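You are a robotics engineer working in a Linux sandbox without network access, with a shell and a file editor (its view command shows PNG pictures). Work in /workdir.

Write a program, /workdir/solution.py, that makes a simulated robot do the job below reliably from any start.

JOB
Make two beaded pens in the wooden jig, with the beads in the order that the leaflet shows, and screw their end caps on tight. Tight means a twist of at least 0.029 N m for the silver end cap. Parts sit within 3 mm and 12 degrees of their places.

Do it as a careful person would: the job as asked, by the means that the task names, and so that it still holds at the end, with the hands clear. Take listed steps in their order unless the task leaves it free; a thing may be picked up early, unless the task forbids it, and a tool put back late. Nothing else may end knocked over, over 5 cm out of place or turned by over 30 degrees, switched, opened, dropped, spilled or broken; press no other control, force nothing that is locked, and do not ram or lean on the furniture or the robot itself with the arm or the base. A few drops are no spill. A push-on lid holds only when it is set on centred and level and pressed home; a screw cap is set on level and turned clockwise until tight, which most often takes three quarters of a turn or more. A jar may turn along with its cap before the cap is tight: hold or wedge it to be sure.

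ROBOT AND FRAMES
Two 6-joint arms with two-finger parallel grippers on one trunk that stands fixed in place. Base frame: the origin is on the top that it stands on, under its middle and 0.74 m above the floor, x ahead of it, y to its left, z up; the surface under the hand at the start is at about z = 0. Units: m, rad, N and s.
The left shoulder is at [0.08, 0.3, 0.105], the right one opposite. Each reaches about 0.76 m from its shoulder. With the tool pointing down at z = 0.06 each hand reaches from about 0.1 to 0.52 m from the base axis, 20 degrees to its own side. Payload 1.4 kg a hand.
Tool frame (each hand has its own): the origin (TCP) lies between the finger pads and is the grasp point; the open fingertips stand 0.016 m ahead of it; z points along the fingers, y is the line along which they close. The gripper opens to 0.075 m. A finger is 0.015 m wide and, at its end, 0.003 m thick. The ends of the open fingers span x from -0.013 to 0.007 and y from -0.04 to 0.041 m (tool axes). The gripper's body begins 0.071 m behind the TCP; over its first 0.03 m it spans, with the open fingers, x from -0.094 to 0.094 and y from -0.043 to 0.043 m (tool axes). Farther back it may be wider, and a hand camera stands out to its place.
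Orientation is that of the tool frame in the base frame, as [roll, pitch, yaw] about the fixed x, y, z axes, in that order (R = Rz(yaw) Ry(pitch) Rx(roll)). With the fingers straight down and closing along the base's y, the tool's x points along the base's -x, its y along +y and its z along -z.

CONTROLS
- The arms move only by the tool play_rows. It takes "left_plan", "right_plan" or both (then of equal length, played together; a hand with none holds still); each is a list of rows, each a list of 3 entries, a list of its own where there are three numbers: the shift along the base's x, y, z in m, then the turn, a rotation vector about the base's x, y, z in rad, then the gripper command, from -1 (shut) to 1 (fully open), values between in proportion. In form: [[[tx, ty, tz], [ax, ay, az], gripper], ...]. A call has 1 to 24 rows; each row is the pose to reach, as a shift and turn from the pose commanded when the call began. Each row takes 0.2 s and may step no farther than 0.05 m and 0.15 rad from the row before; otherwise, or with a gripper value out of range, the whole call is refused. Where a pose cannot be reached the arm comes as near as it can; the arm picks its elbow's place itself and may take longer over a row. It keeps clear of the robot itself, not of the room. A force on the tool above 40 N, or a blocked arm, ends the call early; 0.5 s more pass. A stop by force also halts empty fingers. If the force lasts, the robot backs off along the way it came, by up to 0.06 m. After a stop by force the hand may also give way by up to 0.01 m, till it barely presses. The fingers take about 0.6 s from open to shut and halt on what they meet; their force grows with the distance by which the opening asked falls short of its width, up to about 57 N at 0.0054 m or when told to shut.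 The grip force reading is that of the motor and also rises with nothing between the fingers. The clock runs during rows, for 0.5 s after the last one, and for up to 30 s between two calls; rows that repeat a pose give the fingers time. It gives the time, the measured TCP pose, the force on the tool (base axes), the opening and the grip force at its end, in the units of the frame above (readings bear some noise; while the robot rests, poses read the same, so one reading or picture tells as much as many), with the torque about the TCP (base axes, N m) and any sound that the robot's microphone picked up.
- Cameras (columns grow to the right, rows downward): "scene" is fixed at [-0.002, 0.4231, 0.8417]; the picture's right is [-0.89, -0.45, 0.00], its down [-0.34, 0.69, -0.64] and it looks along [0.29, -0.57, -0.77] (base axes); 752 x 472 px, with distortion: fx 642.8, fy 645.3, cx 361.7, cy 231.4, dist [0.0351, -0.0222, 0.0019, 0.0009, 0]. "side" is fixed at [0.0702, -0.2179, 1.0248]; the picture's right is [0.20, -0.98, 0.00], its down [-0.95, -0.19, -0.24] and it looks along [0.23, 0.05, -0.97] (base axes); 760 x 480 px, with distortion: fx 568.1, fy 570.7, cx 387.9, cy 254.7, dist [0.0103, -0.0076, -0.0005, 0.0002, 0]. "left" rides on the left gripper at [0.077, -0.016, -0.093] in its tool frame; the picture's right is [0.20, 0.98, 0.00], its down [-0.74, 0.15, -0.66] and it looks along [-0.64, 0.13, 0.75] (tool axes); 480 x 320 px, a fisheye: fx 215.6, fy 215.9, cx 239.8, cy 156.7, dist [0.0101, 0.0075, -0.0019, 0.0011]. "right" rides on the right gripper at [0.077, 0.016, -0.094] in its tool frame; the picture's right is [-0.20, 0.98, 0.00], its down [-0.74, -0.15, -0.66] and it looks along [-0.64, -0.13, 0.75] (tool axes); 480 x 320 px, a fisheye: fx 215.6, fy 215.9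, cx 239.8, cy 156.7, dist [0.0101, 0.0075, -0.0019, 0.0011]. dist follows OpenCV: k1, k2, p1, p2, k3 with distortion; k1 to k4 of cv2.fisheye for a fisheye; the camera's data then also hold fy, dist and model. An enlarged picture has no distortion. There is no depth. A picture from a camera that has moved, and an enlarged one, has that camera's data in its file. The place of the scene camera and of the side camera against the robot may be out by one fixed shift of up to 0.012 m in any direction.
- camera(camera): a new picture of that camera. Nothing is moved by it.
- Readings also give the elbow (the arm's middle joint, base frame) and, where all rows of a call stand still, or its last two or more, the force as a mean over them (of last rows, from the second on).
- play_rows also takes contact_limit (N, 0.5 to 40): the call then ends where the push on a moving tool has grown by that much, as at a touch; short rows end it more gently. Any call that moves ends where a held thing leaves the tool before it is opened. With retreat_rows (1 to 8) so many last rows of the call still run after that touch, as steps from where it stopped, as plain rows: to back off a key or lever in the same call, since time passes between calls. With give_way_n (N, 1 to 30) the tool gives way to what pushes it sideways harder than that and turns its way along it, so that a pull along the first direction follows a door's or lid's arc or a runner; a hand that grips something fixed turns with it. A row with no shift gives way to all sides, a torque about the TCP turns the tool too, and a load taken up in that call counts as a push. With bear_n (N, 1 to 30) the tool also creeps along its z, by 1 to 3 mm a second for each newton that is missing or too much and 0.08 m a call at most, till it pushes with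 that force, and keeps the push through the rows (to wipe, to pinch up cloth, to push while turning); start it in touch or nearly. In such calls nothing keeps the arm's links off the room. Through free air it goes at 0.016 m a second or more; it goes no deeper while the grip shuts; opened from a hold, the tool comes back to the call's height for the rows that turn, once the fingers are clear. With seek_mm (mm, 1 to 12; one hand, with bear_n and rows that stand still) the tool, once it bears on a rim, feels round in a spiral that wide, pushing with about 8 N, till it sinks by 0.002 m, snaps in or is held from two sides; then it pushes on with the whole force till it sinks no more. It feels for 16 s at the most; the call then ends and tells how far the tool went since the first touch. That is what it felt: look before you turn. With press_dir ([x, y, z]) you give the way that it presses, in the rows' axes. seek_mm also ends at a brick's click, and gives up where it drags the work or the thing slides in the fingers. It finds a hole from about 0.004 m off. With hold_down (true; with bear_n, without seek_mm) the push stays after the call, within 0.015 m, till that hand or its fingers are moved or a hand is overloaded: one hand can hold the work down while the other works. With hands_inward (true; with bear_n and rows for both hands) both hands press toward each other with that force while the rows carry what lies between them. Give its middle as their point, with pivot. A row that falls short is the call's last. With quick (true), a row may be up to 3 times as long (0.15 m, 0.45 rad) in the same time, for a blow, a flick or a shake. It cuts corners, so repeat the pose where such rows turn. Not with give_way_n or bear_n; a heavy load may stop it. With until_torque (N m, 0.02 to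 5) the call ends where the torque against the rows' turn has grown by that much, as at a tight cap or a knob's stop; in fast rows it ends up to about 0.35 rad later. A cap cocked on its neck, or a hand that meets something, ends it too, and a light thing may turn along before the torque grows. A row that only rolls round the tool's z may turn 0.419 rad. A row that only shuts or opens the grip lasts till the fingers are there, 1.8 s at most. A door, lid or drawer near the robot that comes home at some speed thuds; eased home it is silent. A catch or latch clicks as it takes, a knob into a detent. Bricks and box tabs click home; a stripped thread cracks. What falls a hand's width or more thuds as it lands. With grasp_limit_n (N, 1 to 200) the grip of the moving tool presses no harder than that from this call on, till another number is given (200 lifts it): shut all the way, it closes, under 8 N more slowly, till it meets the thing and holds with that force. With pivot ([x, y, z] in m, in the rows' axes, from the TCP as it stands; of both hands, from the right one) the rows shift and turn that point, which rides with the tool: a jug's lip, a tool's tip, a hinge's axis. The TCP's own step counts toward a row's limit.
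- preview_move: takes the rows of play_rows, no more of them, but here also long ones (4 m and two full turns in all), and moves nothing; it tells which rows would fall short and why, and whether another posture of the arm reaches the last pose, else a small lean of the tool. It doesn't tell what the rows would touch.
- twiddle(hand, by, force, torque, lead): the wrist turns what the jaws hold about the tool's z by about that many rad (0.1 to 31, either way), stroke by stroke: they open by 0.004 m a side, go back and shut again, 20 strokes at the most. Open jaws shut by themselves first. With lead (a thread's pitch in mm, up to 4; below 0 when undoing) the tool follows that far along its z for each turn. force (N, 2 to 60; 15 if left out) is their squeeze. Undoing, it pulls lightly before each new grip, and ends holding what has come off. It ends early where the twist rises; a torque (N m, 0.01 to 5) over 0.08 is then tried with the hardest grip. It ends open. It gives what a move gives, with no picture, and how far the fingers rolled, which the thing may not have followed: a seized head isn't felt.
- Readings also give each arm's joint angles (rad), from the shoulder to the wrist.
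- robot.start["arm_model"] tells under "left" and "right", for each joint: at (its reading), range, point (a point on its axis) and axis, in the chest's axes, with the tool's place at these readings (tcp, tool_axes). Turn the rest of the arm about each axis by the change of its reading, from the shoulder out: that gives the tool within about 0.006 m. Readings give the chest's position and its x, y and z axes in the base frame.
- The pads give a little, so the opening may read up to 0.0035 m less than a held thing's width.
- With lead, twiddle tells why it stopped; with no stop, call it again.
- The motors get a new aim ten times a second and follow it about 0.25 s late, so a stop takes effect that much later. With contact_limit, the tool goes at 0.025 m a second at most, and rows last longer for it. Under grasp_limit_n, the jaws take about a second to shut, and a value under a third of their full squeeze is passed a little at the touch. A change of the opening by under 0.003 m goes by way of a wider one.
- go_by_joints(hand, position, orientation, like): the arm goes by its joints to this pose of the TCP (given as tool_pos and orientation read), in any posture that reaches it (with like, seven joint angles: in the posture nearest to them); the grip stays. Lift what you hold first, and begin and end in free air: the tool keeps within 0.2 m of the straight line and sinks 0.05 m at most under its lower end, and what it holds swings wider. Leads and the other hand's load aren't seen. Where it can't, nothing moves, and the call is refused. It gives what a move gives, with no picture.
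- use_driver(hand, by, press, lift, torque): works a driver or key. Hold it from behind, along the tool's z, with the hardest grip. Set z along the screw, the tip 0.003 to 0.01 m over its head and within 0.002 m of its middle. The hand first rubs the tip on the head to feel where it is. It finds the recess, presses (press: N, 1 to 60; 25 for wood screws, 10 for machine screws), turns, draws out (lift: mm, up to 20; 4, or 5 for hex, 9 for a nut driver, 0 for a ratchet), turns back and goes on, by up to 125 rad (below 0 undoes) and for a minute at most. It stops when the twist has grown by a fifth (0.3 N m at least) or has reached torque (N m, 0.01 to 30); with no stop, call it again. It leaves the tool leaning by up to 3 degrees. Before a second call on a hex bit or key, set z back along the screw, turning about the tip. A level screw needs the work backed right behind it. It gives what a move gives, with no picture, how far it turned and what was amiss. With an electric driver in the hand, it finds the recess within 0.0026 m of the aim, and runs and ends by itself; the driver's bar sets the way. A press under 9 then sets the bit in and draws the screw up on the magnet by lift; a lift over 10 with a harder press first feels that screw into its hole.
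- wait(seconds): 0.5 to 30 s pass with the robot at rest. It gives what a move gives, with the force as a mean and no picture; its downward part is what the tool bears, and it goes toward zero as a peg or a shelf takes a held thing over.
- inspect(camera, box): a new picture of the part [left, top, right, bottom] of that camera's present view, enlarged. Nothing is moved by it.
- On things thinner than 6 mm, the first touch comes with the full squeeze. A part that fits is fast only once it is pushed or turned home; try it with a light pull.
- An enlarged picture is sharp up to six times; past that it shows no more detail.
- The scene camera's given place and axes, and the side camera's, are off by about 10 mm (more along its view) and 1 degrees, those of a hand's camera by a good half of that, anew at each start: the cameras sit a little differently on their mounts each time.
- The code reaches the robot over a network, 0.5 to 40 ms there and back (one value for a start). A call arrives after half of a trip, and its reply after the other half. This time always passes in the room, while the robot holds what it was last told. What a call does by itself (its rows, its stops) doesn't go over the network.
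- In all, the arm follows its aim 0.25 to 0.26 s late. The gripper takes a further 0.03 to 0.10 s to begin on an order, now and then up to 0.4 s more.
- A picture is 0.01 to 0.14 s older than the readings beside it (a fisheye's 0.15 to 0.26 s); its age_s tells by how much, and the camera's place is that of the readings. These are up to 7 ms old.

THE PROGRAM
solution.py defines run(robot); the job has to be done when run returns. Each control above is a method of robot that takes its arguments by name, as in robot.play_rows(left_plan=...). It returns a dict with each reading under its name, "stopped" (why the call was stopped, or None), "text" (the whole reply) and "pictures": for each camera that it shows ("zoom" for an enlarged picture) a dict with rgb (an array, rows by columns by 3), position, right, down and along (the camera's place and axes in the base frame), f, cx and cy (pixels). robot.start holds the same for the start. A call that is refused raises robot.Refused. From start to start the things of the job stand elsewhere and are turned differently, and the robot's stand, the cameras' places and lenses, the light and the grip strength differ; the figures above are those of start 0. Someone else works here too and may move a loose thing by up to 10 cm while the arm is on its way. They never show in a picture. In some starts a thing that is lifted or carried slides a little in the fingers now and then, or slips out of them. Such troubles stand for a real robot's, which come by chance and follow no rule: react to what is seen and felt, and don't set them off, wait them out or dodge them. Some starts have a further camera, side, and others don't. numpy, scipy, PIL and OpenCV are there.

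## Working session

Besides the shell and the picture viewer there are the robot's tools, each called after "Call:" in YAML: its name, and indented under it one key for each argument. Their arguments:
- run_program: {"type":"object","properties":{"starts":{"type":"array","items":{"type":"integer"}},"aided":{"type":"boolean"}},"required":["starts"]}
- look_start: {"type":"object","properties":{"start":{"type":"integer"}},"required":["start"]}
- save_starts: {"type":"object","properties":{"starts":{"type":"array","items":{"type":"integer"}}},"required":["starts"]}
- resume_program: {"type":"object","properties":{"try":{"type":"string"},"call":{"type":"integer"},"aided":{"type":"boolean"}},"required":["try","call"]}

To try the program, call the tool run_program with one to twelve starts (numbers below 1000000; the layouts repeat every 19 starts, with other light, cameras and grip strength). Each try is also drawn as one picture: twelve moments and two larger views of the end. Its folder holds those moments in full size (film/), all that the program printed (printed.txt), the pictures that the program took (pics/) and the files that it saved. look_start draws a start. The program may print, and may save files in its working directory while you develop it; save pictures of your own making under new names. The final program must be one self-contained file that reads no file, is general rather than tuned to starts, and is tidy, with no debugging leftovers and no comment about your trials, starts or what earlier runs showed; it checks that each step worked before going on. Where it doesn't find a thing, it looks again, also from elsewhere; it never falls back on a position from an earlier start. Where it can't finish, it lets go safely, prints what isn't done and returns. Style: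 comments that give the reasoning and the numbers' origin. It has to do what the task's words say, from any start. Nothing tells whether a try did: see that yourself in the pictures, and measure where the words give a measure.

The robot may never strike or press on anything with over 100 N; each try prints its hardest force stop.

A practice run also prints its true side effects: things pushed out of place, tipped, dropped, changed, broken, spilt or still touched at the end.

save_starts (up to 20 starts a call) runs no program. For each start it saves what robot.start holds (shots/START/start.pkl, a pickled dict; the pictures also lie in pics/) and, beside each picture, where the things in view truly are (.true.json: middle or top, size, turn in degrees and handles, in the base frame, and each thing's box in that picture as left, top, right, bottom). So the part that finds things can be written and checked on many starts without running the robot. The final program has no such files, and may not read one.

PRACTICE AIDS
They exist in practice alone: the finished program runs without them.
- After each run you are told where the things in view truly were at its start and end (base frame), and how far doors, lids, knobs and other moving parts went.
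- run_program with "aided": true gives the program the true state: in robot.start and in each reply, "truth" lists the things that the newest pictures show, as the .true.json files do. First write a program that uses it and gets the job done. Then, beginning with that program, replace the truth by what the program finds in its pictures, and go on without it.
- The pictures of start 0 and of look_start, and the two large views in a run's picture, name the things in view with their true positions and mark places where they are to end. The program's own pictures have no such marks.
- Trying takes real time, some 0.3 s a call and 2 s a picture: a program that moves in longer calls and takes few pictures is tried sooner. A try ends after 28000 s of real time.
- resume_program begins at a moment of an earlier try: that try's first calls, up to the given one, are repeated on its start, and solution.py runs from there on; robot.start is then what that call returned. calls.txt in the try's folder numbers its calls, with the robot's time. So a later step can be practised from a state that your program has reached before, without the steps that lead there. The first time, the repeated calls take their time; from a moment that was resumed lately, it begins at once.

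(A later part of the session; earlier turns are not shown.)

```bash
cd /workdir; cat src/c_shape.py src/d_calib.py
```

```text
# ---------------------------------------------------------------- shapes and their outlines

def ring(radius, height, count=48):
    angle = np.arange(count) * 2 * np.pi / count
    return np.column_stack([radius * np.cos(angle), radius * np.sin(angle), np.full(count, height)])


class Kind:
    """A kind of small part: a body of revolution about its bore, measured in pictures (mm)."""

    def __init__(self, name, profile, colour=None):
        self.name, self.colour = name, colour
        profile = np.array(profile) * MM
        self.body = np.concatenate([ring(r, z) for r, z in profile])
        self.radius, self.height = profile[:, 0].max(), np.ptp(profile[:, 1])
        self.ends = profile[[0, -1]]


def bulge(diameter, height, end):
    """Profile of a bead whose side is an arc from end face to end face."""
    sag = (diameter - end) / 2
    arc = (height ** 2 / 4 + sag ** 2) / (2 * sag)
    return [(diameter / 2 - arc + np.sqrt(arc ** 2 - z ** 2), z) for z in np.linspace(-height / 2, height / 2, 13)]


# Colours are log(red / green) and log(blue / green) less those of the table, which cancels a camera's cast.
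GREY, BOARD, JIG_WOOD = (-0.12, 0.24), (-0.28, 0.24), (0.10, -0.20)
PURPLE = Kind("purple bead", bulge(18, 14.8, 9.2), (0.08, 0.95))
DAISY = Kind("daisy bead", bulge(20.9, 17.8, 10.3))
YELLOW = Kind("yellow bead", bulge(15, 14.1, 12.6), (0.02, -0.85))
PINK = Kind("pink bead", bulge(15.9, 12.6, 9.3), (0.52, 0.62))
CAP = Kind("end cap", [(6.4, -6.5), (6.3, 3.0), (5.3, 5.1), (3.2, 6.0), (0.1, 6.5)])
BEADS = (PURPLE, DAISY, YELLOW, PINK)       # the leaflet's order, from the barrel up
BORE, CHAMFER = 2 * MM, 1.0 * MM            # a bore's radius, and how far down its straight part begins

# A blank from its point up: a cone, a six-sided barrel 11 mm across the flats, and the rod for the beads.
SHOULDER, BARREL_TOP, PEN_LENGTH, ROD = 13 * MM, 88 * MM, 153 * MM, 1.5 * MM
BARREL, HOLE = 6.2 * MM, 6.8 * MM           # to the corners
CAP_SEAT = 150 * MM                         # where the mouth of a loose cap rests on the thread
SEAT = 5 * MM                               # the height of the point in the rack and in the jig

# A finger as two convex pieces, in tool axes, with y counted outward from the face of its pad.
PAD_CORNER = np.array([7, 0, 15]) * MM
FINGER_TIP = np.array([(7, 0, 15), (-4.5, 0, 15), (-20, 0, -2), (7, 0, -12), (7, 1, 15.6), (7, 2.2, 16),
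                       (7, 3.3, 15.4), (-4.5, 2.3, 15.4), (7, 9, -12), (-24, 4, -6)]) * MM
FINGER_ROOT = np.array([(7, 0, -12), (7, 9, -12), (-20, 0, -2), (-24, 4, -6), (-53, 0, -36), (-53, 12, -36),
                        (7, 0, -60), (7, 38, -50), (-100, 0, -58), (-100, 20, -58)]) * MM


def on_finger(points, side, width):
    return points * [1, side, 1] + EY * side * width / 2


def hull(pixels):
    return cv2.convexHull(np.asarray(pixels, np.float32))[:, 0].astype(float)


def trace(corners, closed=True, step=3.0):
    """An outline: rows of x, y and the normal, evenly along a line; outward for a hull."""
    corners = np.r_[corners, corners[:1]] if closed else corners
    legs = np.diff(corners, axis=0)
    run = np.r_[0, np.cumsum(norm(legs))]
    at = np.arange(step / 2, run[-1], step)
    leg = np.searchsorted(run, at) - 1
    along = unit(legs[leg])
    return np.c_[corners[leg] + along * (at - run[leg])[:, None], along[:, 1], -along[:, 0]]


def outside(outline, covers, margin=3.0):
    """The part of an outline that none of the convex covers hides."""
    for corners in covers:
        along = unit(np.roll(corners, -1, 0) - corners)
        normal = np.c_[along[:, 1], -along[:, 0]]
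        outline = outline[(outline[:, :2] @ normal.T - (corners * normal).sum(1)).max(1) > margin]
    return outline


def finger_covers(view, tcp, tool, width, sides=(-1, 1)):
    return [hull(view.project(tcp + on_finger(piece, side, width) @ tool.T))
            for side in sides for piece in (FINGER_TIP, FINGER_ROOT)]


def part_outline(view, kind, centre, axis=UP, mouth=True):
    """The silhouette of a part and, if an open end faces the camera, the mouth of its bore."""
    axes = frame_about(axis)
    outline = trace(hull(view.project(centre + kind.body @ axes.T)))
    facing = unit(view.eye - centre) @ axis
    if mouth and (facing < -0.25 or facing > 0.25 and kind is not CAP):
        circle = ring(BORE, np.sign(facing) * (kind.height / 2 - CHAMFER))
        outline = np.r_[outline, trace(hull(view.project(centre + circle @ axes.T)))]
    return outline


def shaft_outline(view, low, high, ends=(False, False)):
    """The two sides of a prism between two rings of points, and those of its ends that are free."""
    rings = [view.project(points) for points in (low, high)]
    middles = [pixels.mean(0) for pixels in rings]
    outline = trace(hull(np.concatenate(rings)))
    along = outline[:, 2:] @ unit(middles[1] - middles[0])
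    return outline[(np.abs(along) < 0.12) | (along < 0) & ends[0] | (along > 0) & ends[1]]


class Edges:
    """The edges of a picture, and the fitting of outlines to them."""

    BINS = 16
    FAINT = 0.008       # a relative slope of brightness (per px) a little above the wood's grain

    def __init__(self, view):
        self.view = view
        image = cv2.GaussianBlur(view.rgb.astype(np.float32), (0, 0), 1.4)
        light = cv2.blur(image, (41, 41)) + 20
        gx, gy = (cv2.Sobel(image, -1, *order, scale=1 / 8) / light for order in ((1, 0), (0, 1)))
        a, b = (gx * gx - gy * gy).mean(2), 2 * (gx * gy).mean(2)
        slope, angle = np.sqrt(np.hypot(a, b)), np.arctan2(b, a) / 2
        normal = np.dstack([np.cos(angle), np.sin(angle)])
        normal *= np.where(normal[..., 0] * gx.sum(2) + normal[..., 1] * gy.sum(2) < 0, -1, 1)[..., None]
        grid = np.dstack(np.meshgrid(*map(np.arange, view.size)))
        ahead, behind = view.sample(slope, grid + normal), view.sample(slope, grid - normal)
        crest = (slope > ahead) & (slope >= behind) & (slope > self.FAINT / 2)
        slope, ahead, behind = slope[crest], ahead[crest], behind[crest]
        self.cells, self.normals = grid[crest], normal[crest]
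        self.points = self.cells + self.normals * ((ahead - behind) / (4 * slope - 2 * ahead - 2 * behind))[:, None]
        self.weights = slope ** 2 / (slope ** 2 + self.FAINT ** 2)
        self.tree = cKDTree(np.c_[self.points, 6 * self.normals])
        self.maps = {}

    def map(self, index, dark):
        """How near each pixel is to an edge with the given normal."""
        key = (index % (self.BINS if dark else self.BINS // 2), dark)
        if key not in self.maps:
            agree = self.normals @ heading(index * 2 * np.pi / self.BINS)[:2]
            image = np.zeros(self.view.size[::-1], np.float32)
            image[self.cells[:, 1], self.cells[:, 0]] = \
                self.weights * np.clip(((agree if dark else np.abs(agree)) - 0.88) / 0.07, 0, 1)
            self.maps[key] = cv2.GaussianBlur(cv2.dilate(image, np.ones((3, 3))), (0, 0), 0.9)
        return self.maps[key]

    def votes(self, outline, reach, dark):
        """The share of the outline that lies on edges, for each shift up to reach."""
        total = np.zeros((2 * reach + 1, 2 * reach + 1), np.float32)
        bins = np.round(bearing(outline[:, 2:]) * self.BINS / (2 * np.pi)).astype(int)
        for (x, y), index in zip(np.round(outline[:, :2]).astype(int) - reach, bins):
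            patch = self.map(index, dark)[max(y, 0):max(y + len(total), 0), max(x, 0):max(x + len(total), 0)]
            total[max(-y, 0):, max(-x, 0):][:patch.shape[0], :patch.shape[1]] += patch
        return total / len(outline)

    def nearest(self, outline, dark):
        """For each point of an outline, how far along its normal the nearest like edge is, and its weight."""
        found = [self.tree.query(outline * [1, 1, 6 * sign, 6 * sign]) for sign in ((1,) if dark else (1, -1))]
        index = np.choose(np.argmin([f[0] for f in found], 0), [f[1] for f in found])
        gap = self.points[index] - outline[:, :2]
        agree = np.abs((self.normals[index] * outline[:, 2:]).sum(1))
        return (gap * outline[:, 2:]).sum(1), self.weights[index] * (agree > 0.9) * (norm(gap) < 4)

    def fit(self, outline, anchor, reach, grow=0.0, swing=0.0, dark=False):
        """Shift the outline onto the edges, scaling and turning it about the anchor within grow and swing.

        With dark, the inside has to be the darker side. Returns the anchor's new place, the scale,
        the turn, and the share of the outline that was found (0 to 1).
        """
        outline = outline[self.view.holds(outline[:, :2], 3)]
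        if len(outline) < 8 or len(self.points) < 8:
            return Fit(anchor, 1.0, 0.0, 0.0)
        spot, normal = (outline[:, :2] - anchor) @ [1, 1j], outline[:, 2:] @ [1, 1j]
        extent, reach = np.abs(spot).max(), int(reach)

        def placed(shift, warp):
            rows = np.c_[spot * np.exp(warp) + shift, normal * np.exp(1j * warp.imag)]
            return rows.view(float) + np.r_[anchor, 0, 0]

        def tried(limit):
            return np.linspace(-limit, limit, 1 + 2 * int(limit * extent / 3 + 0.7)) * (limit * extent > 0.9)

        lure = 1 - 0.12 * (np.hypot(*np.mgrid[-reach:reach + 1, -reach:reach + 1]) / reach) ** 2
        best = -1
        for option in (tried(grow)[:, None] + 1j * tried(swing)).ravel():
            votes = self.votes(placed(0, option)[::1 + len(spot) // 150], reach, dark) * lure
            if votes.max() > best:
                y, x = np.unravel_index(votes.argmax(), votes.shape)
                best, warp, shift = votes.max(), option, x - reach + 1j * (y - reach)
        firmness = np.diag([0.05, 0.05, 1 / (grow + 1e-5) ** 2, 1 / (swing + 1e-5) ** 2])
        for slack in (2.0, 1.5, 1.0, 0.8, 0.8):
            now = placed(shift, warp)
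            gap, weight = self.nearest(now, dark)
            weight = weight / (1 + (gap / slack) ** 2)
            lever = spot * np.conj(normal)
            J = np.c_[now[:, 2:], lever.real, -lever.imag]
            step = np.linalg.solve(J.T * weight @ J + firmness,
                                   J.T @ (weight * gap) - firmness @ [0, 0, warp.real, warp.imag])
            shift, warp = shift + step[0] + 1j * step[1], warp + step[2] + 1j * step[3]
        gap, weight = self.nearest(placed(shift, warp), dark)
        return Fit(anchor + [shift.real, shift.imag], np.exp(warp.real), warp.imag,
                   np.mean(weight * np.exp(-(gap / 1.5) ** 2)))


Fit = namedtuple("Fit", "pixel scale turn share")


# ---------------------------------------------------------------- calibration

BOARD_TOP = 10 * MM
Sighting = namedtuple("Sighting", "view direction spread")      # in the camera's axes; spread in rad


def wood_colour(views):
    """The table's colour as this camera renders it: the median of all brownish pixels."""
    logs = np.concatenate([view.logs[:150:3, 60:-60:3].reshape(-1, 3) for view in views])
    brown = (logs[:, 0] > 0.03) & (logs[:, 0] - logs[:, 1] > 0.3) & (logs[:, 1] > -0.7)
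    return np.median(logs[brown], 0)


def like(tint, colour, spread):
    """How near each pixel's colour is to the given one, from 0 to 1."""
    return np.exp(-0.5 * ((tint[..., 0] - colour[0]) ** 2 + (tint[..., 1] - colour[1]) ** 2) / spread ** 2)


def bare(tint):
    """Pixels that show the table or a bead board."""
    red, blue, light = np.moveaxis(tint, -1, 0)
    wood = (np.abs(red + 0.5 * blue) < 0.06) & (blue > -0.14) & (blue < 0.12)
    return (wood | (like(tint, BOARD, 0.07) > 0.5) & (red < -0.21)) & (light > -1.0)


def share_of(tint, colour):
    """How much of each pixel is of a strong colour, whatever dull colour it is blended with."""
    red, blue = tint[..., 0], tint[..., 1]
    along = (red * colour[0] + blue * colour[1]) / (colour[0] ** 2 + colour[1] ** 2)
    across = (red * colour[1] - blue * colour[0]) / np.hypot(*colour)
    return along * (np.abs(across) < 0.1 + 0.16 * along) * (tint[..., 2] > -1.9)


def coloured_beads(view, kind):
    """Pixels of the round patches of a bead's colour and size that have the table round them."""
    tint = view.tint()
    share, table = share_of(tint, kind.colour), bare(tint)
    count, labels, stats, centres = cv2.connectedComponentsWithStats((share > 0.5).astype(np.uint8))
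    found = []
    for label in range(1, count):
        if stats[label, 4] < 12 or not view.holds(centres[label], stats[label, 2:4].max() / 2 + 2):
            continue
        patch = np.zeros_like(labels, np.uint8)
        cv2.fillConvexPoly(patch, hull(np.argwhere(labels == label)[:, ::-1]).astype(int), 1)
        pixels = np.argwhere(patch)[:, ::-1]
        centre = pixels.mean(0)
        expected = hull(view.project(view.on_plane(centre, kind.height / 2) + kind.body))
        thin, long = np.sqrt(np.linalg.eigvalsh(np.cov(pixels.T)))
        round_it = cv2.dilate(patch, np.ones((11, 11))) > cv2.dilate(patch, np.ones((5, 5)))
        if 0.55 < len(pixels) / (cv2.contourArea(expected.astype(np.float32)) + 1e-6) < 1.7 and long < 1.45 * thin \
                and share[labels == label].max() > 0.78 and table[round_it].mean() > 0.4:
            found.append(centre)
    return found


def fingertip(view, side, reach):
    """Where the corner of a finger's pad shows in its own hand's camera."""
    corner = view.project(view.tcp + view.tool @ on_finger(PAD_CORNER, side, view.width))
    outline = trace(finger_covers(view, view.tcp, view.tool, view.width, [side])[0], step=1.5)
    return view.edges.fit(outline[norm(outline[:, :2] - corner) < 40], corner, reach, swing=0.1, dark=True)


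def robust_fit(misses, start, centre, spread, slack, rounds):
    """Gauss-Newton with Cauchy's weights on pairs of misses, each value held near its centre by its spread."""
    x = start.copy()
    for _ in range(rounds):
        miss = misses(x)
        J = np.array([(misses(x + step) - miss).ravel() for step in np.diag(spread * 1e-4)]).T * 1e4
        weight = np.repeat(1 / (1 + (norm(miss) / (3 * slack)) ** 2), 2) / slack
        x -= spread * np.linalg.solve(J.T * weight @ J + np.eye(len(x)),
                                      J.T @ (weight * miss.ravel()) + (x - centre) / spread)
    misses(x)
    return x


class Calibration:
    """Bundle adjustment of both arms' errors against things that are seen from several postures."""

    SPREAD = np.r_[0.012, 0.015, 0.012, 0.04, 0.035, 0.035,     # joint offsets: 2 to 6 degrees, most in the wrist
                   1e-6, 0.015, 0.015, 0.05, 0.03, 1e-6,        # flex per kg m
                   [0.006] * 3, [0.01] * 3,                     # the camera's shift and turn
                   0.012, 0.004, 0.004, 0.008, 0.015, 1e-6]     # the base's shift and lean

    def __init__(self, rig):
        self.arms = rig.arms
        self.tips = []      # (point in the tool's axes, sighting)

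    def solve(self, marks, slack=1.0, rounds=3):
        """Fit the arms and the places of the marks: things with a centre, sightings and a known height."""
        groups = []
        for arm in self.arms:
            seen = [(i, s) for i, mark in enumerate(marks) for s in mark.sightings if s.view.arm is arm]
            tips = [(point, s) for point, s in self.tips if s.view.arm is arm]
            both = [s for _, s in seen + tips]
            groups.append((np.array([i for i, _ in seen], int), np.reshape([s.view.q for _, s in seen], (-1, 6)),
                           np.reshape([point for point, _ in tips], (-1, 3)),
                           np.reshape([s.direction for s in both], (-1, 3)), np.array([s.spread for s in both])))
        cameras = {}

        def misses(x):
            centres, out = x[48:].reshape(-1, 3), []
            for arm, errors, (index, q, tips, directions, spreads) in zip(self.arms, x[:48].reshape(2, 24), groups):
                if cameras.get(arm, [None])[0] != errors.tobytes():
                    arm.correct(errors.copy())
                    # The fingertips are read only some millimetres wrong in the starting posture.
                    home = (arm.pose(arm.chain.rest)[0] - arm.chain.tcp)[:2] / (5 * MM)
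                    cameras[arm] = errors.tobytes(), *arm.camera(q), home
                _, eye, axes, home = cameras[arm]
                towards = np.r_[np.einsum("ni,nij->nj", centres[index] - eye, axes), (tips - arm.lens) @ arm.lens_axes]
                out += [(unit(towards) - directions)[:, :2] / spreads[:, None], [home]]
            return np.concatenate(out)

        heights = [mark.expected_height() for mark in marks]
        x = robust_fit(misses, np.concatenate([arm.errors for arm in self.arms] + [mark.centre for mark in marks]),
                       np.concatenate([np.zeros(48)] + [[*m.centre[:2], z] for m, (z, _) in zip(marks, heights)]),
                       np.concatenate([self.SPREAD] * 2 + [[0.1, 0.1, leeway] for _, leeway in heights]), slack, rounds)
        for mark, centre in zip(marks, x[48:].reshape(-1, 3)):
            mark.centre = centre


class Part:
    """A bead or cap as far as it is known."""

    def __init__(self, kind, centre, sightings=(), axis=UP):
        self.kind, self.centre, self.sightings = kind, centre, list(sightings)
        self.axis, self.floor = axis, None
        self.examined = False   # whether its axis has been made sure of
        self.failed = []        # attitudes in which a hand did not get it

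    def rest(self):
        """How high its middle is above what it rests on."""
        return -(self.kind.body @ frame_about(self.axis)[2]).min()

    def points(self):
        return self.centre + self.kind.body[::5] @ frame_about(self.axis).T

    def expected_height(self):
        """The height of its middle, and how far that may be off."""
        if self.floor is None:
            return self.kind.height / 2 + BOARD_TOP / 3, 5 * MM
        return self.floor + self.kind.height / 2, 0.5 * MM


def gather(kind, sightings, radius):
    """Group sightings by where their rays come down: the fullest group first, one sighting a view."""
    parts, height = [], kind.height / 2 + BOARD_TOP / 3
    while len(sightings) > 1:
        eyes = np.array([s.view.eye for s in sightings])
        rays = np.array([s.view.axes @ s.direction for s in sightings])
        spots = eyes + rays * ((height - eyes[:, 2]) / rays[:, 2])[:, None]
        apart = norm(np.cross(spots[:, None] - eyes, rays))
        weight = np.exp(-(apart / radius) ** 2)
        best = weight.sum(1).argmax()
        members = {id(sightings[i].view): i for i in np.argsort(-apart[best]) if apart[best, i] < 1.5 * radius}
        members = list(members.values())
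        if len(members) < 2:
            break
        parts.append(Part(kind, np.median(spots[members], 0), [sightings[i] for i in members]))
        sightings = [s for i, s in enumerate(sightings) if i not in members]
    return parts
```

```bash
cd /workdir; cat src/e_scene.py src/f_space.py
```

```text
# ---------------------------------------------------------------- the map of the table

CELL = 2 * MM
TABLE = np.dstack(np.meshgrid(np.arange(-0.04, 0.78, CELL), np.arange(-0.62, 0.62, CELL), indexing="ij"))
MIDDLE = TABLE[90:350, 150:530]         # where a jig and a rack can stand within reach of the hands
JIG_SIZE, JIG_PITCH = np.array([150, 50, 43]) * MM, 80 * MM
RACK_SIZE, RACK_PITCH = np.array([130, 60, 40]) * MM, 72 * MM
LEAFLET_SIZE = np.array([420, 193, 265]) * MM
LAYERS = ("bare", "board", "dark", "brown", "white", PURPLE, YELLOW, PINK)


def layers(view):
    """What each pixel of a wide picture may show, in the order of LAYERS."""
    tint = view.tint()
    red, blue, light = np.moveaxis(tint, -1, 0)
    table = bare(tint)
    return np.dstack([table, table & (red < -0.18), np.clip(-light - 0.5, 0, 1), (red - blue > -0.1) & (light > -1.3),
                      (like(tint, GREY, 0.08) > 0.5) & (light > -0.5)]
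                     + [np.clip(share_of(tint, kind.colour), 0, 1) for kind in LAYERS[5:]]).astype(np.float32)


def at_height(xy, height):
    return np.concatenate([xy, np.broadcast_to(np.asarray(height)[..., None], xy.shape[:-1] + (1,))], -1)


def overhead(views, xy, heights, screens=()):
    """Wide pictures laid over one another on level planes. What lies in a plane comes out sharp.

    Screens are the points of big things: pixels that show them tell nothing of what lies behind.
    """
    sums = np.zeros((len(heights),) + xy.shape[:2] + (len(LAYERS) + 1,), np.float32)
    for view in views:
        clear = view.arm.clear.copy()
        for points in screens:
            points = points[unit(points - view.eye) @ view.axes[:, 2] > 0]
            if len(points):
                cv2.fillConvexPoly(clear, hull(view.project(points)).astype(int), 0)
        image = np.dstack([layers(view), np.ones_like(clear)]) * clear[..., None]
        for total, height in zip(sums, heights):
            points = at_height(xy, height)
            pixels = view.project(points)
            total += view.sample(image, pixels) * (view.holds(pixels) / norm(points - view.eye) ** 3)[..., None]
    return [dict(zip(LAYERS, np.moveaxis(total[..., :-1] / (total[..., -1:] + 1e-6), -1, 0)), seen=total[..., -1] > 1)
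            for total in sums]


def around(layer, inner, outer):
    """The mean of a layer between two radii about each cell."""
    reach = int(outer / CELL)
    radius = np.hypot(*np.mgrid[-reach:reach + 1, -reach:reach + 1]) * CELL
    kernel = ((radius >= inner) & (radius <= outer)).astype(np.float32)
    return cv2.filter2D(layer.astype(np.float32), -1, kernel / kernel.sum())


def near(xy, clouds, distance):
    """The cells that lie within a distance of the clouds' footprints."""
    return np.isfinite(cKDTree(np.concatenate(clouds)[:, :2]).query(xy, distance_upper_bound=distance)[0])


def peaks(score, xy, least):
    """Scores and places of the highest points of a map, the best first."""
    tops = (score == ndimage.maximum_filter(score, 11)) & (score > least)
    order = np.argsort(-score[tops])
    return list(zip(score[tops][order], xy[tops][order]))


def best_pair(spots, pitch):
    pairs = [(min(a[0], b[0]), sorted([a[1], b[1]], key=lambda p: p[1]))
             for a, b in itertools.combinations(spots[:12], 2) if abs(norm(a[1] - b[1]) - pitch) < 7 * MM]
    return max(pairs, key=lambda pair: pair[0])[1] if pairs else []


def find_holes(views):
    """The jig's holes: two dark spots in brown wood."""
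    top, = overhead(views, MIDDLE, [JIG_SIZE[2]])
    score = around(top["dark"], 0, 4.5 * MM) - around(top["dark"], 9 * MM, 16 * MM)
    return best_pair(peaks(score * around(top["brown"], 9 * MM, 16 * MM) ** 2, MIDDLE, 0.2), JIG_PITCH)


def find_barrels(views):
    """Upright black barrels: dark at all heights, with a white rack or the jig under them."""
    top, *above = overhead(views, MIDDLE, [RACK_SIZE[2], 0.05, 0.068, 0.085])
    dark = np.min([layer["dark"] for layer in above], 0)
    score = around(dark, 0, 4.5 * MM) - around(dark, 12 * MM, 20 * MM)
    return peaks(score * (around(top["white"], 12 * MM, 24 * MM) > 0.3), MIDDLE, 0.3)


def find_parts(low, high, jig, blocks):
    """Likely places of each kind, the likeliest first, from the maps for parts on the table and on boards."""
    on_board = around(low["board"], 16 * MM, 24 * MM) > 0.45
    # The job's parts are laid out about the jig; farther off lie those of other jobs. Blocks have dull edges.
    likely = np.clip(2.2 - 3.4 * norm(TABLE - jig[:2]), 0.3, 1) * np.where(near(TABLE, blocks, 12 * MM), 0.6, 1)
    found = {}
    for kind in BEADS + (CAP,):
        scores = []
        for maps in (low, high):
            odd = (1 - maps["bare"]) * maps["seen"]
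            dull = odd * np.clip(1 - 2 * np.max([maps[k] for k in LAYERS[5:]], 0), 0, 1)
            layer = maps[kind] if kind.colour else np.minimum(dull, 2.5 * maps["dark"]) if kind is DAISY else dull
            rim = kind.radius + 2 * MM, kind.radius + 7 * MM
            score = around(layer, 0, 0.75 * kind.radius) - 2 * around(layer, *rim)
            if not kind.colour:
                # Much that is grey or black is a piece of something bigger.
                bulk = ndimage.grey_opening(odd, 4)
                score -= 0.25 * cv2.dilate(bulk, (np.abs(np.hypot(*np.mgrid[-9:10, -9:10]) - 8.5) < 1).astype(np.uint8))
            scores.append(score * (around(maps["bare"], *rim) > 0.4))
        found[kind] = [spot for _, spot in peaks(np.where(on_board, scores[1], scores[0]) * likely, TABLE, 0.12)]
    return found


def block(foot, yaw, size, step=4 * MM, ridge=False):
    """Points over the faces of a box that stands on the table, or of a tent with a ridge along its length."""
    x, y, z = np.meshgrid(*[np.linspace(-1, 1, int(length / step) + 2) for length in size])
    shell = np.max([np.abs(x), np.abs(y), z], 0) == 1
    x, y, z = x[shell], y[shell], (z[shell] + 1) / 2
    return level(foot) + (np.c_[x / 2, y / 2 * (1 - ridge * z), z] * size) @ turn(UP * yaw).T


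def find_leaflet(views, jig):
    """The leaflet's points. Its foot is a straight edge of known length behind the jig, with table before it."""
    xy = TABLE[::2, ::2]
    table = overhead(views, xy, [0.0])[0]["bare"]
    middle = int(LEAFLET_SIZE[0] / 4 / CELL) + 10
    kernel = np.zeros((2 * middle + 1,) * 2, np.float32)
    kernel[middle - 4:middle, 10:-10], kernel[middle:middle + 4, 10:-10] = 1, -1
    kernel[middle:middle + 15, 5:10] = kernel[middle:middle + 15, -10:-5] = 1
    kernel[middle:middle + 15, 10:15] = kernel[middle:middle + 15, -15:-10] = -1
    behind = (np.abs(xy[..., 0] - jig[0] - 0.17) < 0.13) & (np.abs(xy[..., 1] - jig[1]) < 0.35)
    tried = []
    for degrees in range(-30, 31):
        turned = cv2.warpAffine(kernel, cv2.getRotationMatrix2D((middle, middle), degrees, 1), kernel.shape)
        score = cv2.filter2D(table, -1, turned, borderType=cv2.BORDER_CONSTANT) * behind
        tried.append((score.max(), np.radians(degrees), *xy.reshape(-1, 2)[score.argmax()]))
    _, yaw, x, y = max(tried)
    return block([x, y, 0] + heading(yaw) * LEAFLET_SIZE[1] / 2, yaw + np.pi / 2, LEAFLET_SIZE, 8 * MM, ridge=True)


def find_clutter(views, low, known, screens):
    """Points on all else that stands on the table. A column ends where the table is seen through it."""
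    xy, heights = TABLE[::2, ::2], np.r_[0.008:0.05:0.008, 0.06:0.13:0.015]
    points = [at_height(xy[ndimage.binary_opening(low["board"][::2, ::2] > 0.5)], BOARD_TOP)]
    solid = ndimage.binary_opening(low["seen"] & (low["bare"] < 0.25), np.ones((3, 3)))[::2, ::2] & ~near(xy, known, 15 * MM)
    depth = ndimage.distance_transform_edt(solid) * 2 * CELL
    for height, maps in zip(heights, overhead(views, xy, heights, screens)):
        # With no table behind it to tell its height, a thing is taken to be twice as high as it is wide.
        layer = solid & (maps["bare"] < 0.25) & (ndimage.maximum_filter(depth, 9) > height / 4)
        points.append(at_height(xy[solid & ~ndimage.binary_erosion(layer)], height))
        solid = layer
    walls = ndimage.binary_opening(solid, np.ones((15, 15)), border_value=1) & (xy[..., 0] > 0.45)
    points += [at_height(xy[walls & ~ndimage.binary_erosion(walls)], height) for height in np.r_[0.13:0.3:0.015]]
    return np.concatenate(points + [at_height(xy[solid], heights[-1])])


# ---------------------------------------------------------------- keeping clear

# Balls that fill the hand: x, y, z and radius in the tool's axes; a finger's y counts outward from its pad.
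FINGER_BALLS = np.array([(4, 1.5, 13, 3), (-2, 1.5, 13, 3), (3, 3, 4, 4.5), (-8, 2.5, 5, 4), (1, 5, -8, 7),
                         (-15, 3, -5, 6), (-3, 8, -23, 12), (-26, 6, -22, 11), (-8, 18, -45, 21), (-45, 8, -46, 16),
                         (-80, 10, -60, 16)]) * MM
HAND_BALLS = np.array([(-14, 24, -84, 28), (-14, -24, -84, 28), (-76, 24, -84, 28), (-76, -24, -84, 28),
                       (-44, 0, -115, 40), (-44, 0, -150, 40), (20, 8, -128, 17), (50, 12, -118, 17),
                       (80, 16, -97, 24)]) * MM
# Balls along the links: the shares of the shoulder, the elbow and the wrist's first two joints in each centre.
LINK_BALLS = np.array([(0.4, 0.6, 0, 0, 0.05), (0, 1, 0, 0, 0.075), (0, 0.75, 0.25, 0, 0.07), (0, 0.5, 0.5, 0, 0.06),
                       (0, 0.25, 0.75, 0, 0.055), (0, 0, 1, 0, 0.05), (0, 0, 0.5, 0.5, 0.048), (0, 0, 0, 1, 0.048)])
TRUNK = np.concatenate([ring(0.055 if z < 0.1 else 0.03, z, 24) for z in np.arange(0.01, 0.7, 0.012)])
FOOT_BALLS, FOOT = np.array([(0, 0.03, 0.04), (0, -0.03, 0.04)]), 0.08       # a hand is kept so far from its own arm's foot
APART = 0.024       # the robot stops an arm this far from the other one
TUCKED = np.array([0, -0.5, 1.8, 1.4, 1.57, 0])     # the hand high and near its own shoulder


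def balls(arm, q, width=None):
    """The balls that fill an arm: centres for a stack of postures, and radii.

    The hand is taken as it is, with its load, or else empty and open to the given width.
    """
    p, R, places, _ = arm.model.forward(arm.true(np.reshape(q, (-1, 6))))
    load = [arm.grip.balls()] if arm.grip and width is None else []
    width = width or max(arm.width, (arm.jaws + 1) / 2 * OPEN)
    fingers = [np.c_[on_finger(FINGER_BALLS[:, :3], side, width), FINGER_BALLS[:, 3]] for side in (-1, 1)]
    own = np.concatenate(fingers + [HAND_BALLS * [1, np.sign(arm.lens[1]), 1, 1]] + load)
    return (np.concatenate([p[:, None] + own[:, :3] @ R.swapaxes(1, 2), LINK_BALLS[:, :4] @ places[:, 1:5]], 1),
            np.r_[own[:, 3], LINK_BALLS[:, 4]])


def gaps_between(centres, others, radii):
    """How far each centre is from the nearest of some balls."""
    squares = (centres ** 2).sum(-1)[..., None] - 2 * centres @ others.T + (others ** 2).sum(-1)
    return (np.sqrt(np.maximum(squares, 0)) - radii).min(-1)


class Space:
    """What the arms have to keep clear of, as clouds of points, and the ways round it."""

    def __init__(self, rig):
        self.rig = rig
        self.fixed = cKDTree(TRUNK)
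        self.things = []        # loose things, each with its points()

    def gaps(self, centres, spare=()):
        loose = [thing.points() for thing in self.things if thing not in spare]
        trees = [self.fixed] + ([cKDTree(np.concatenate(loose))] if loose else [])
        return np.min([centres[..., 2]] + [tree.query(centres, distance_upper_bound=0.12)[0] for tree in trees], 0)

    def room(self, arm, q, width=None, spare=(), beside=None, wish=8 * MM):
        """For a stack of postures, the least gap and a cost that grows as gaps fall short of the wish.

        `beside` is the other arm's posture. Big balls wish for more, as the arm's errors grow with the lever.
        """
        centres, radii = balls(arm, q, width)
        gaps = self.gaps(centres, spare)
        hand = slice(-len(LINK_BALLS))
        gaps[:, hand] = np.minimum(gaps[:, hand], gaps_between(centres[:, hand], arm.chain.base + FOOT_BALLS, FOOT))
        if beside is not None:
            others, sizes = balls(self.rig.other(arm), beside)
            gaps = np.minimum(gaps, gaps_between(centres, others[0], sizes + APART))
        gaps -= radii
        return gaps.min(1), (np.maximum(1 - gaps / np.maximum(wish, np.minimum(radii, 25 * MM)), 0) ** 2).sum(1)

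    def route(self, arm, goal):
        """Postures on the way to the goal: the cheapest chain of straight joint moves over some high places."""
        ends = np.array([arm.q, goal])
        beside = self.rig.other(arm).q
        allowed = min(4 * MM, self.room(arm, ends, beside=beside)[0].min() - 2 * MM)

        def rate(legs):
            paths = [np.linspace(a, b, 3 + int(np.abs(b - a) @ [0.5, 0.5, 0.4, 0.3, 0.2, 0.12] / 0.025)) for a, b in legs]
            gap, cost = self.room(arm, np.concatenate(paths), beside=beside, wish=30 * MM)
            cuts = np.cumsum([0] + [len(path) for path in paths[:-1]])
            return np.minimum.reduceat(gap, cuts), np.add.reduceat(1 + cost, cuts)

        if rate([ends])[0][0] > 25 * MM:
            return [goal]
        nodes = list(ends) + [np.r_[swing, TUCKED[1:]] for swing in (arm.q[0], goal[0], 0.0)]
        for q in ends:
            p, R = arm.pose(q)
            inward = unit(level(arm.chain.base - p))
            offsets = np.array([0.05 * UP, 0.13 * UP, 0.22 * UP, 0.1 * UP + 0.08 * inward, 0.2 * UP + 0.14 * inward,
                                -0.08 * R[:, 2]])
            nodes += list(arm.postures(p + offsets, [R] * len(offsets), q)[0])
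        pairs = list(itertools.combinations(range(len(nodes)), 2))
        gap, cost = rate([(nodes[i], nodes[j]) for i, j in pairs])
        table = np.zeros((len(nodes),) * 2)
        table[tuple(np.transpose(pairs))] = cost * (gap > allowed)
        length, previous = shortest_path(table, directed=False, indices=1, return_predecessors=True)
        if np.isinf(length[0]):
            return None
        chain = [previous[0]]
        while chain[-1] != 1:
            chain.append(previous[chain[-1]])
        return [nodes[i] for i in chain]

    def travel(self, arm, goal, *beyond, others_yield=True):
        """Take the arm to a posture from which it can go on to those beyond. If need be the other arm makes way."""
        other = self.rig.other(arm)
        for attempt in range(3):
            (centres, radii), (others, sizes) = balls(arm, np.array([goal, *beyond])), balls(other, other.q)
            free = not others_yield or (gaps_between(centres, others[0], sizes) - radii).min() > APART + 8 * MM
            way = self.route(arm, goal) if free else None
            if way is not None and arm.may(way + list(beyond)):
                # A pause at each corner keeps the lagging arm from cutting it.
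                if not arm.follow([q for q in way[:-1] for _ in range(2)] + way[-1:]):
                    return
            elif others_yield:
                self.travel(other, TUCKED, others_yield=False)
                others_yield = False
            elif np.abs(arm.q - TUCKED).max() > 0.1 and goal is not TUCKED and attempt < 2:
                self.travel(arm, TUCKED, others_yield=False)
        arm.barred.append(goal)
        raise Trouble(f"the {arm.side} arm finds no free way")
```

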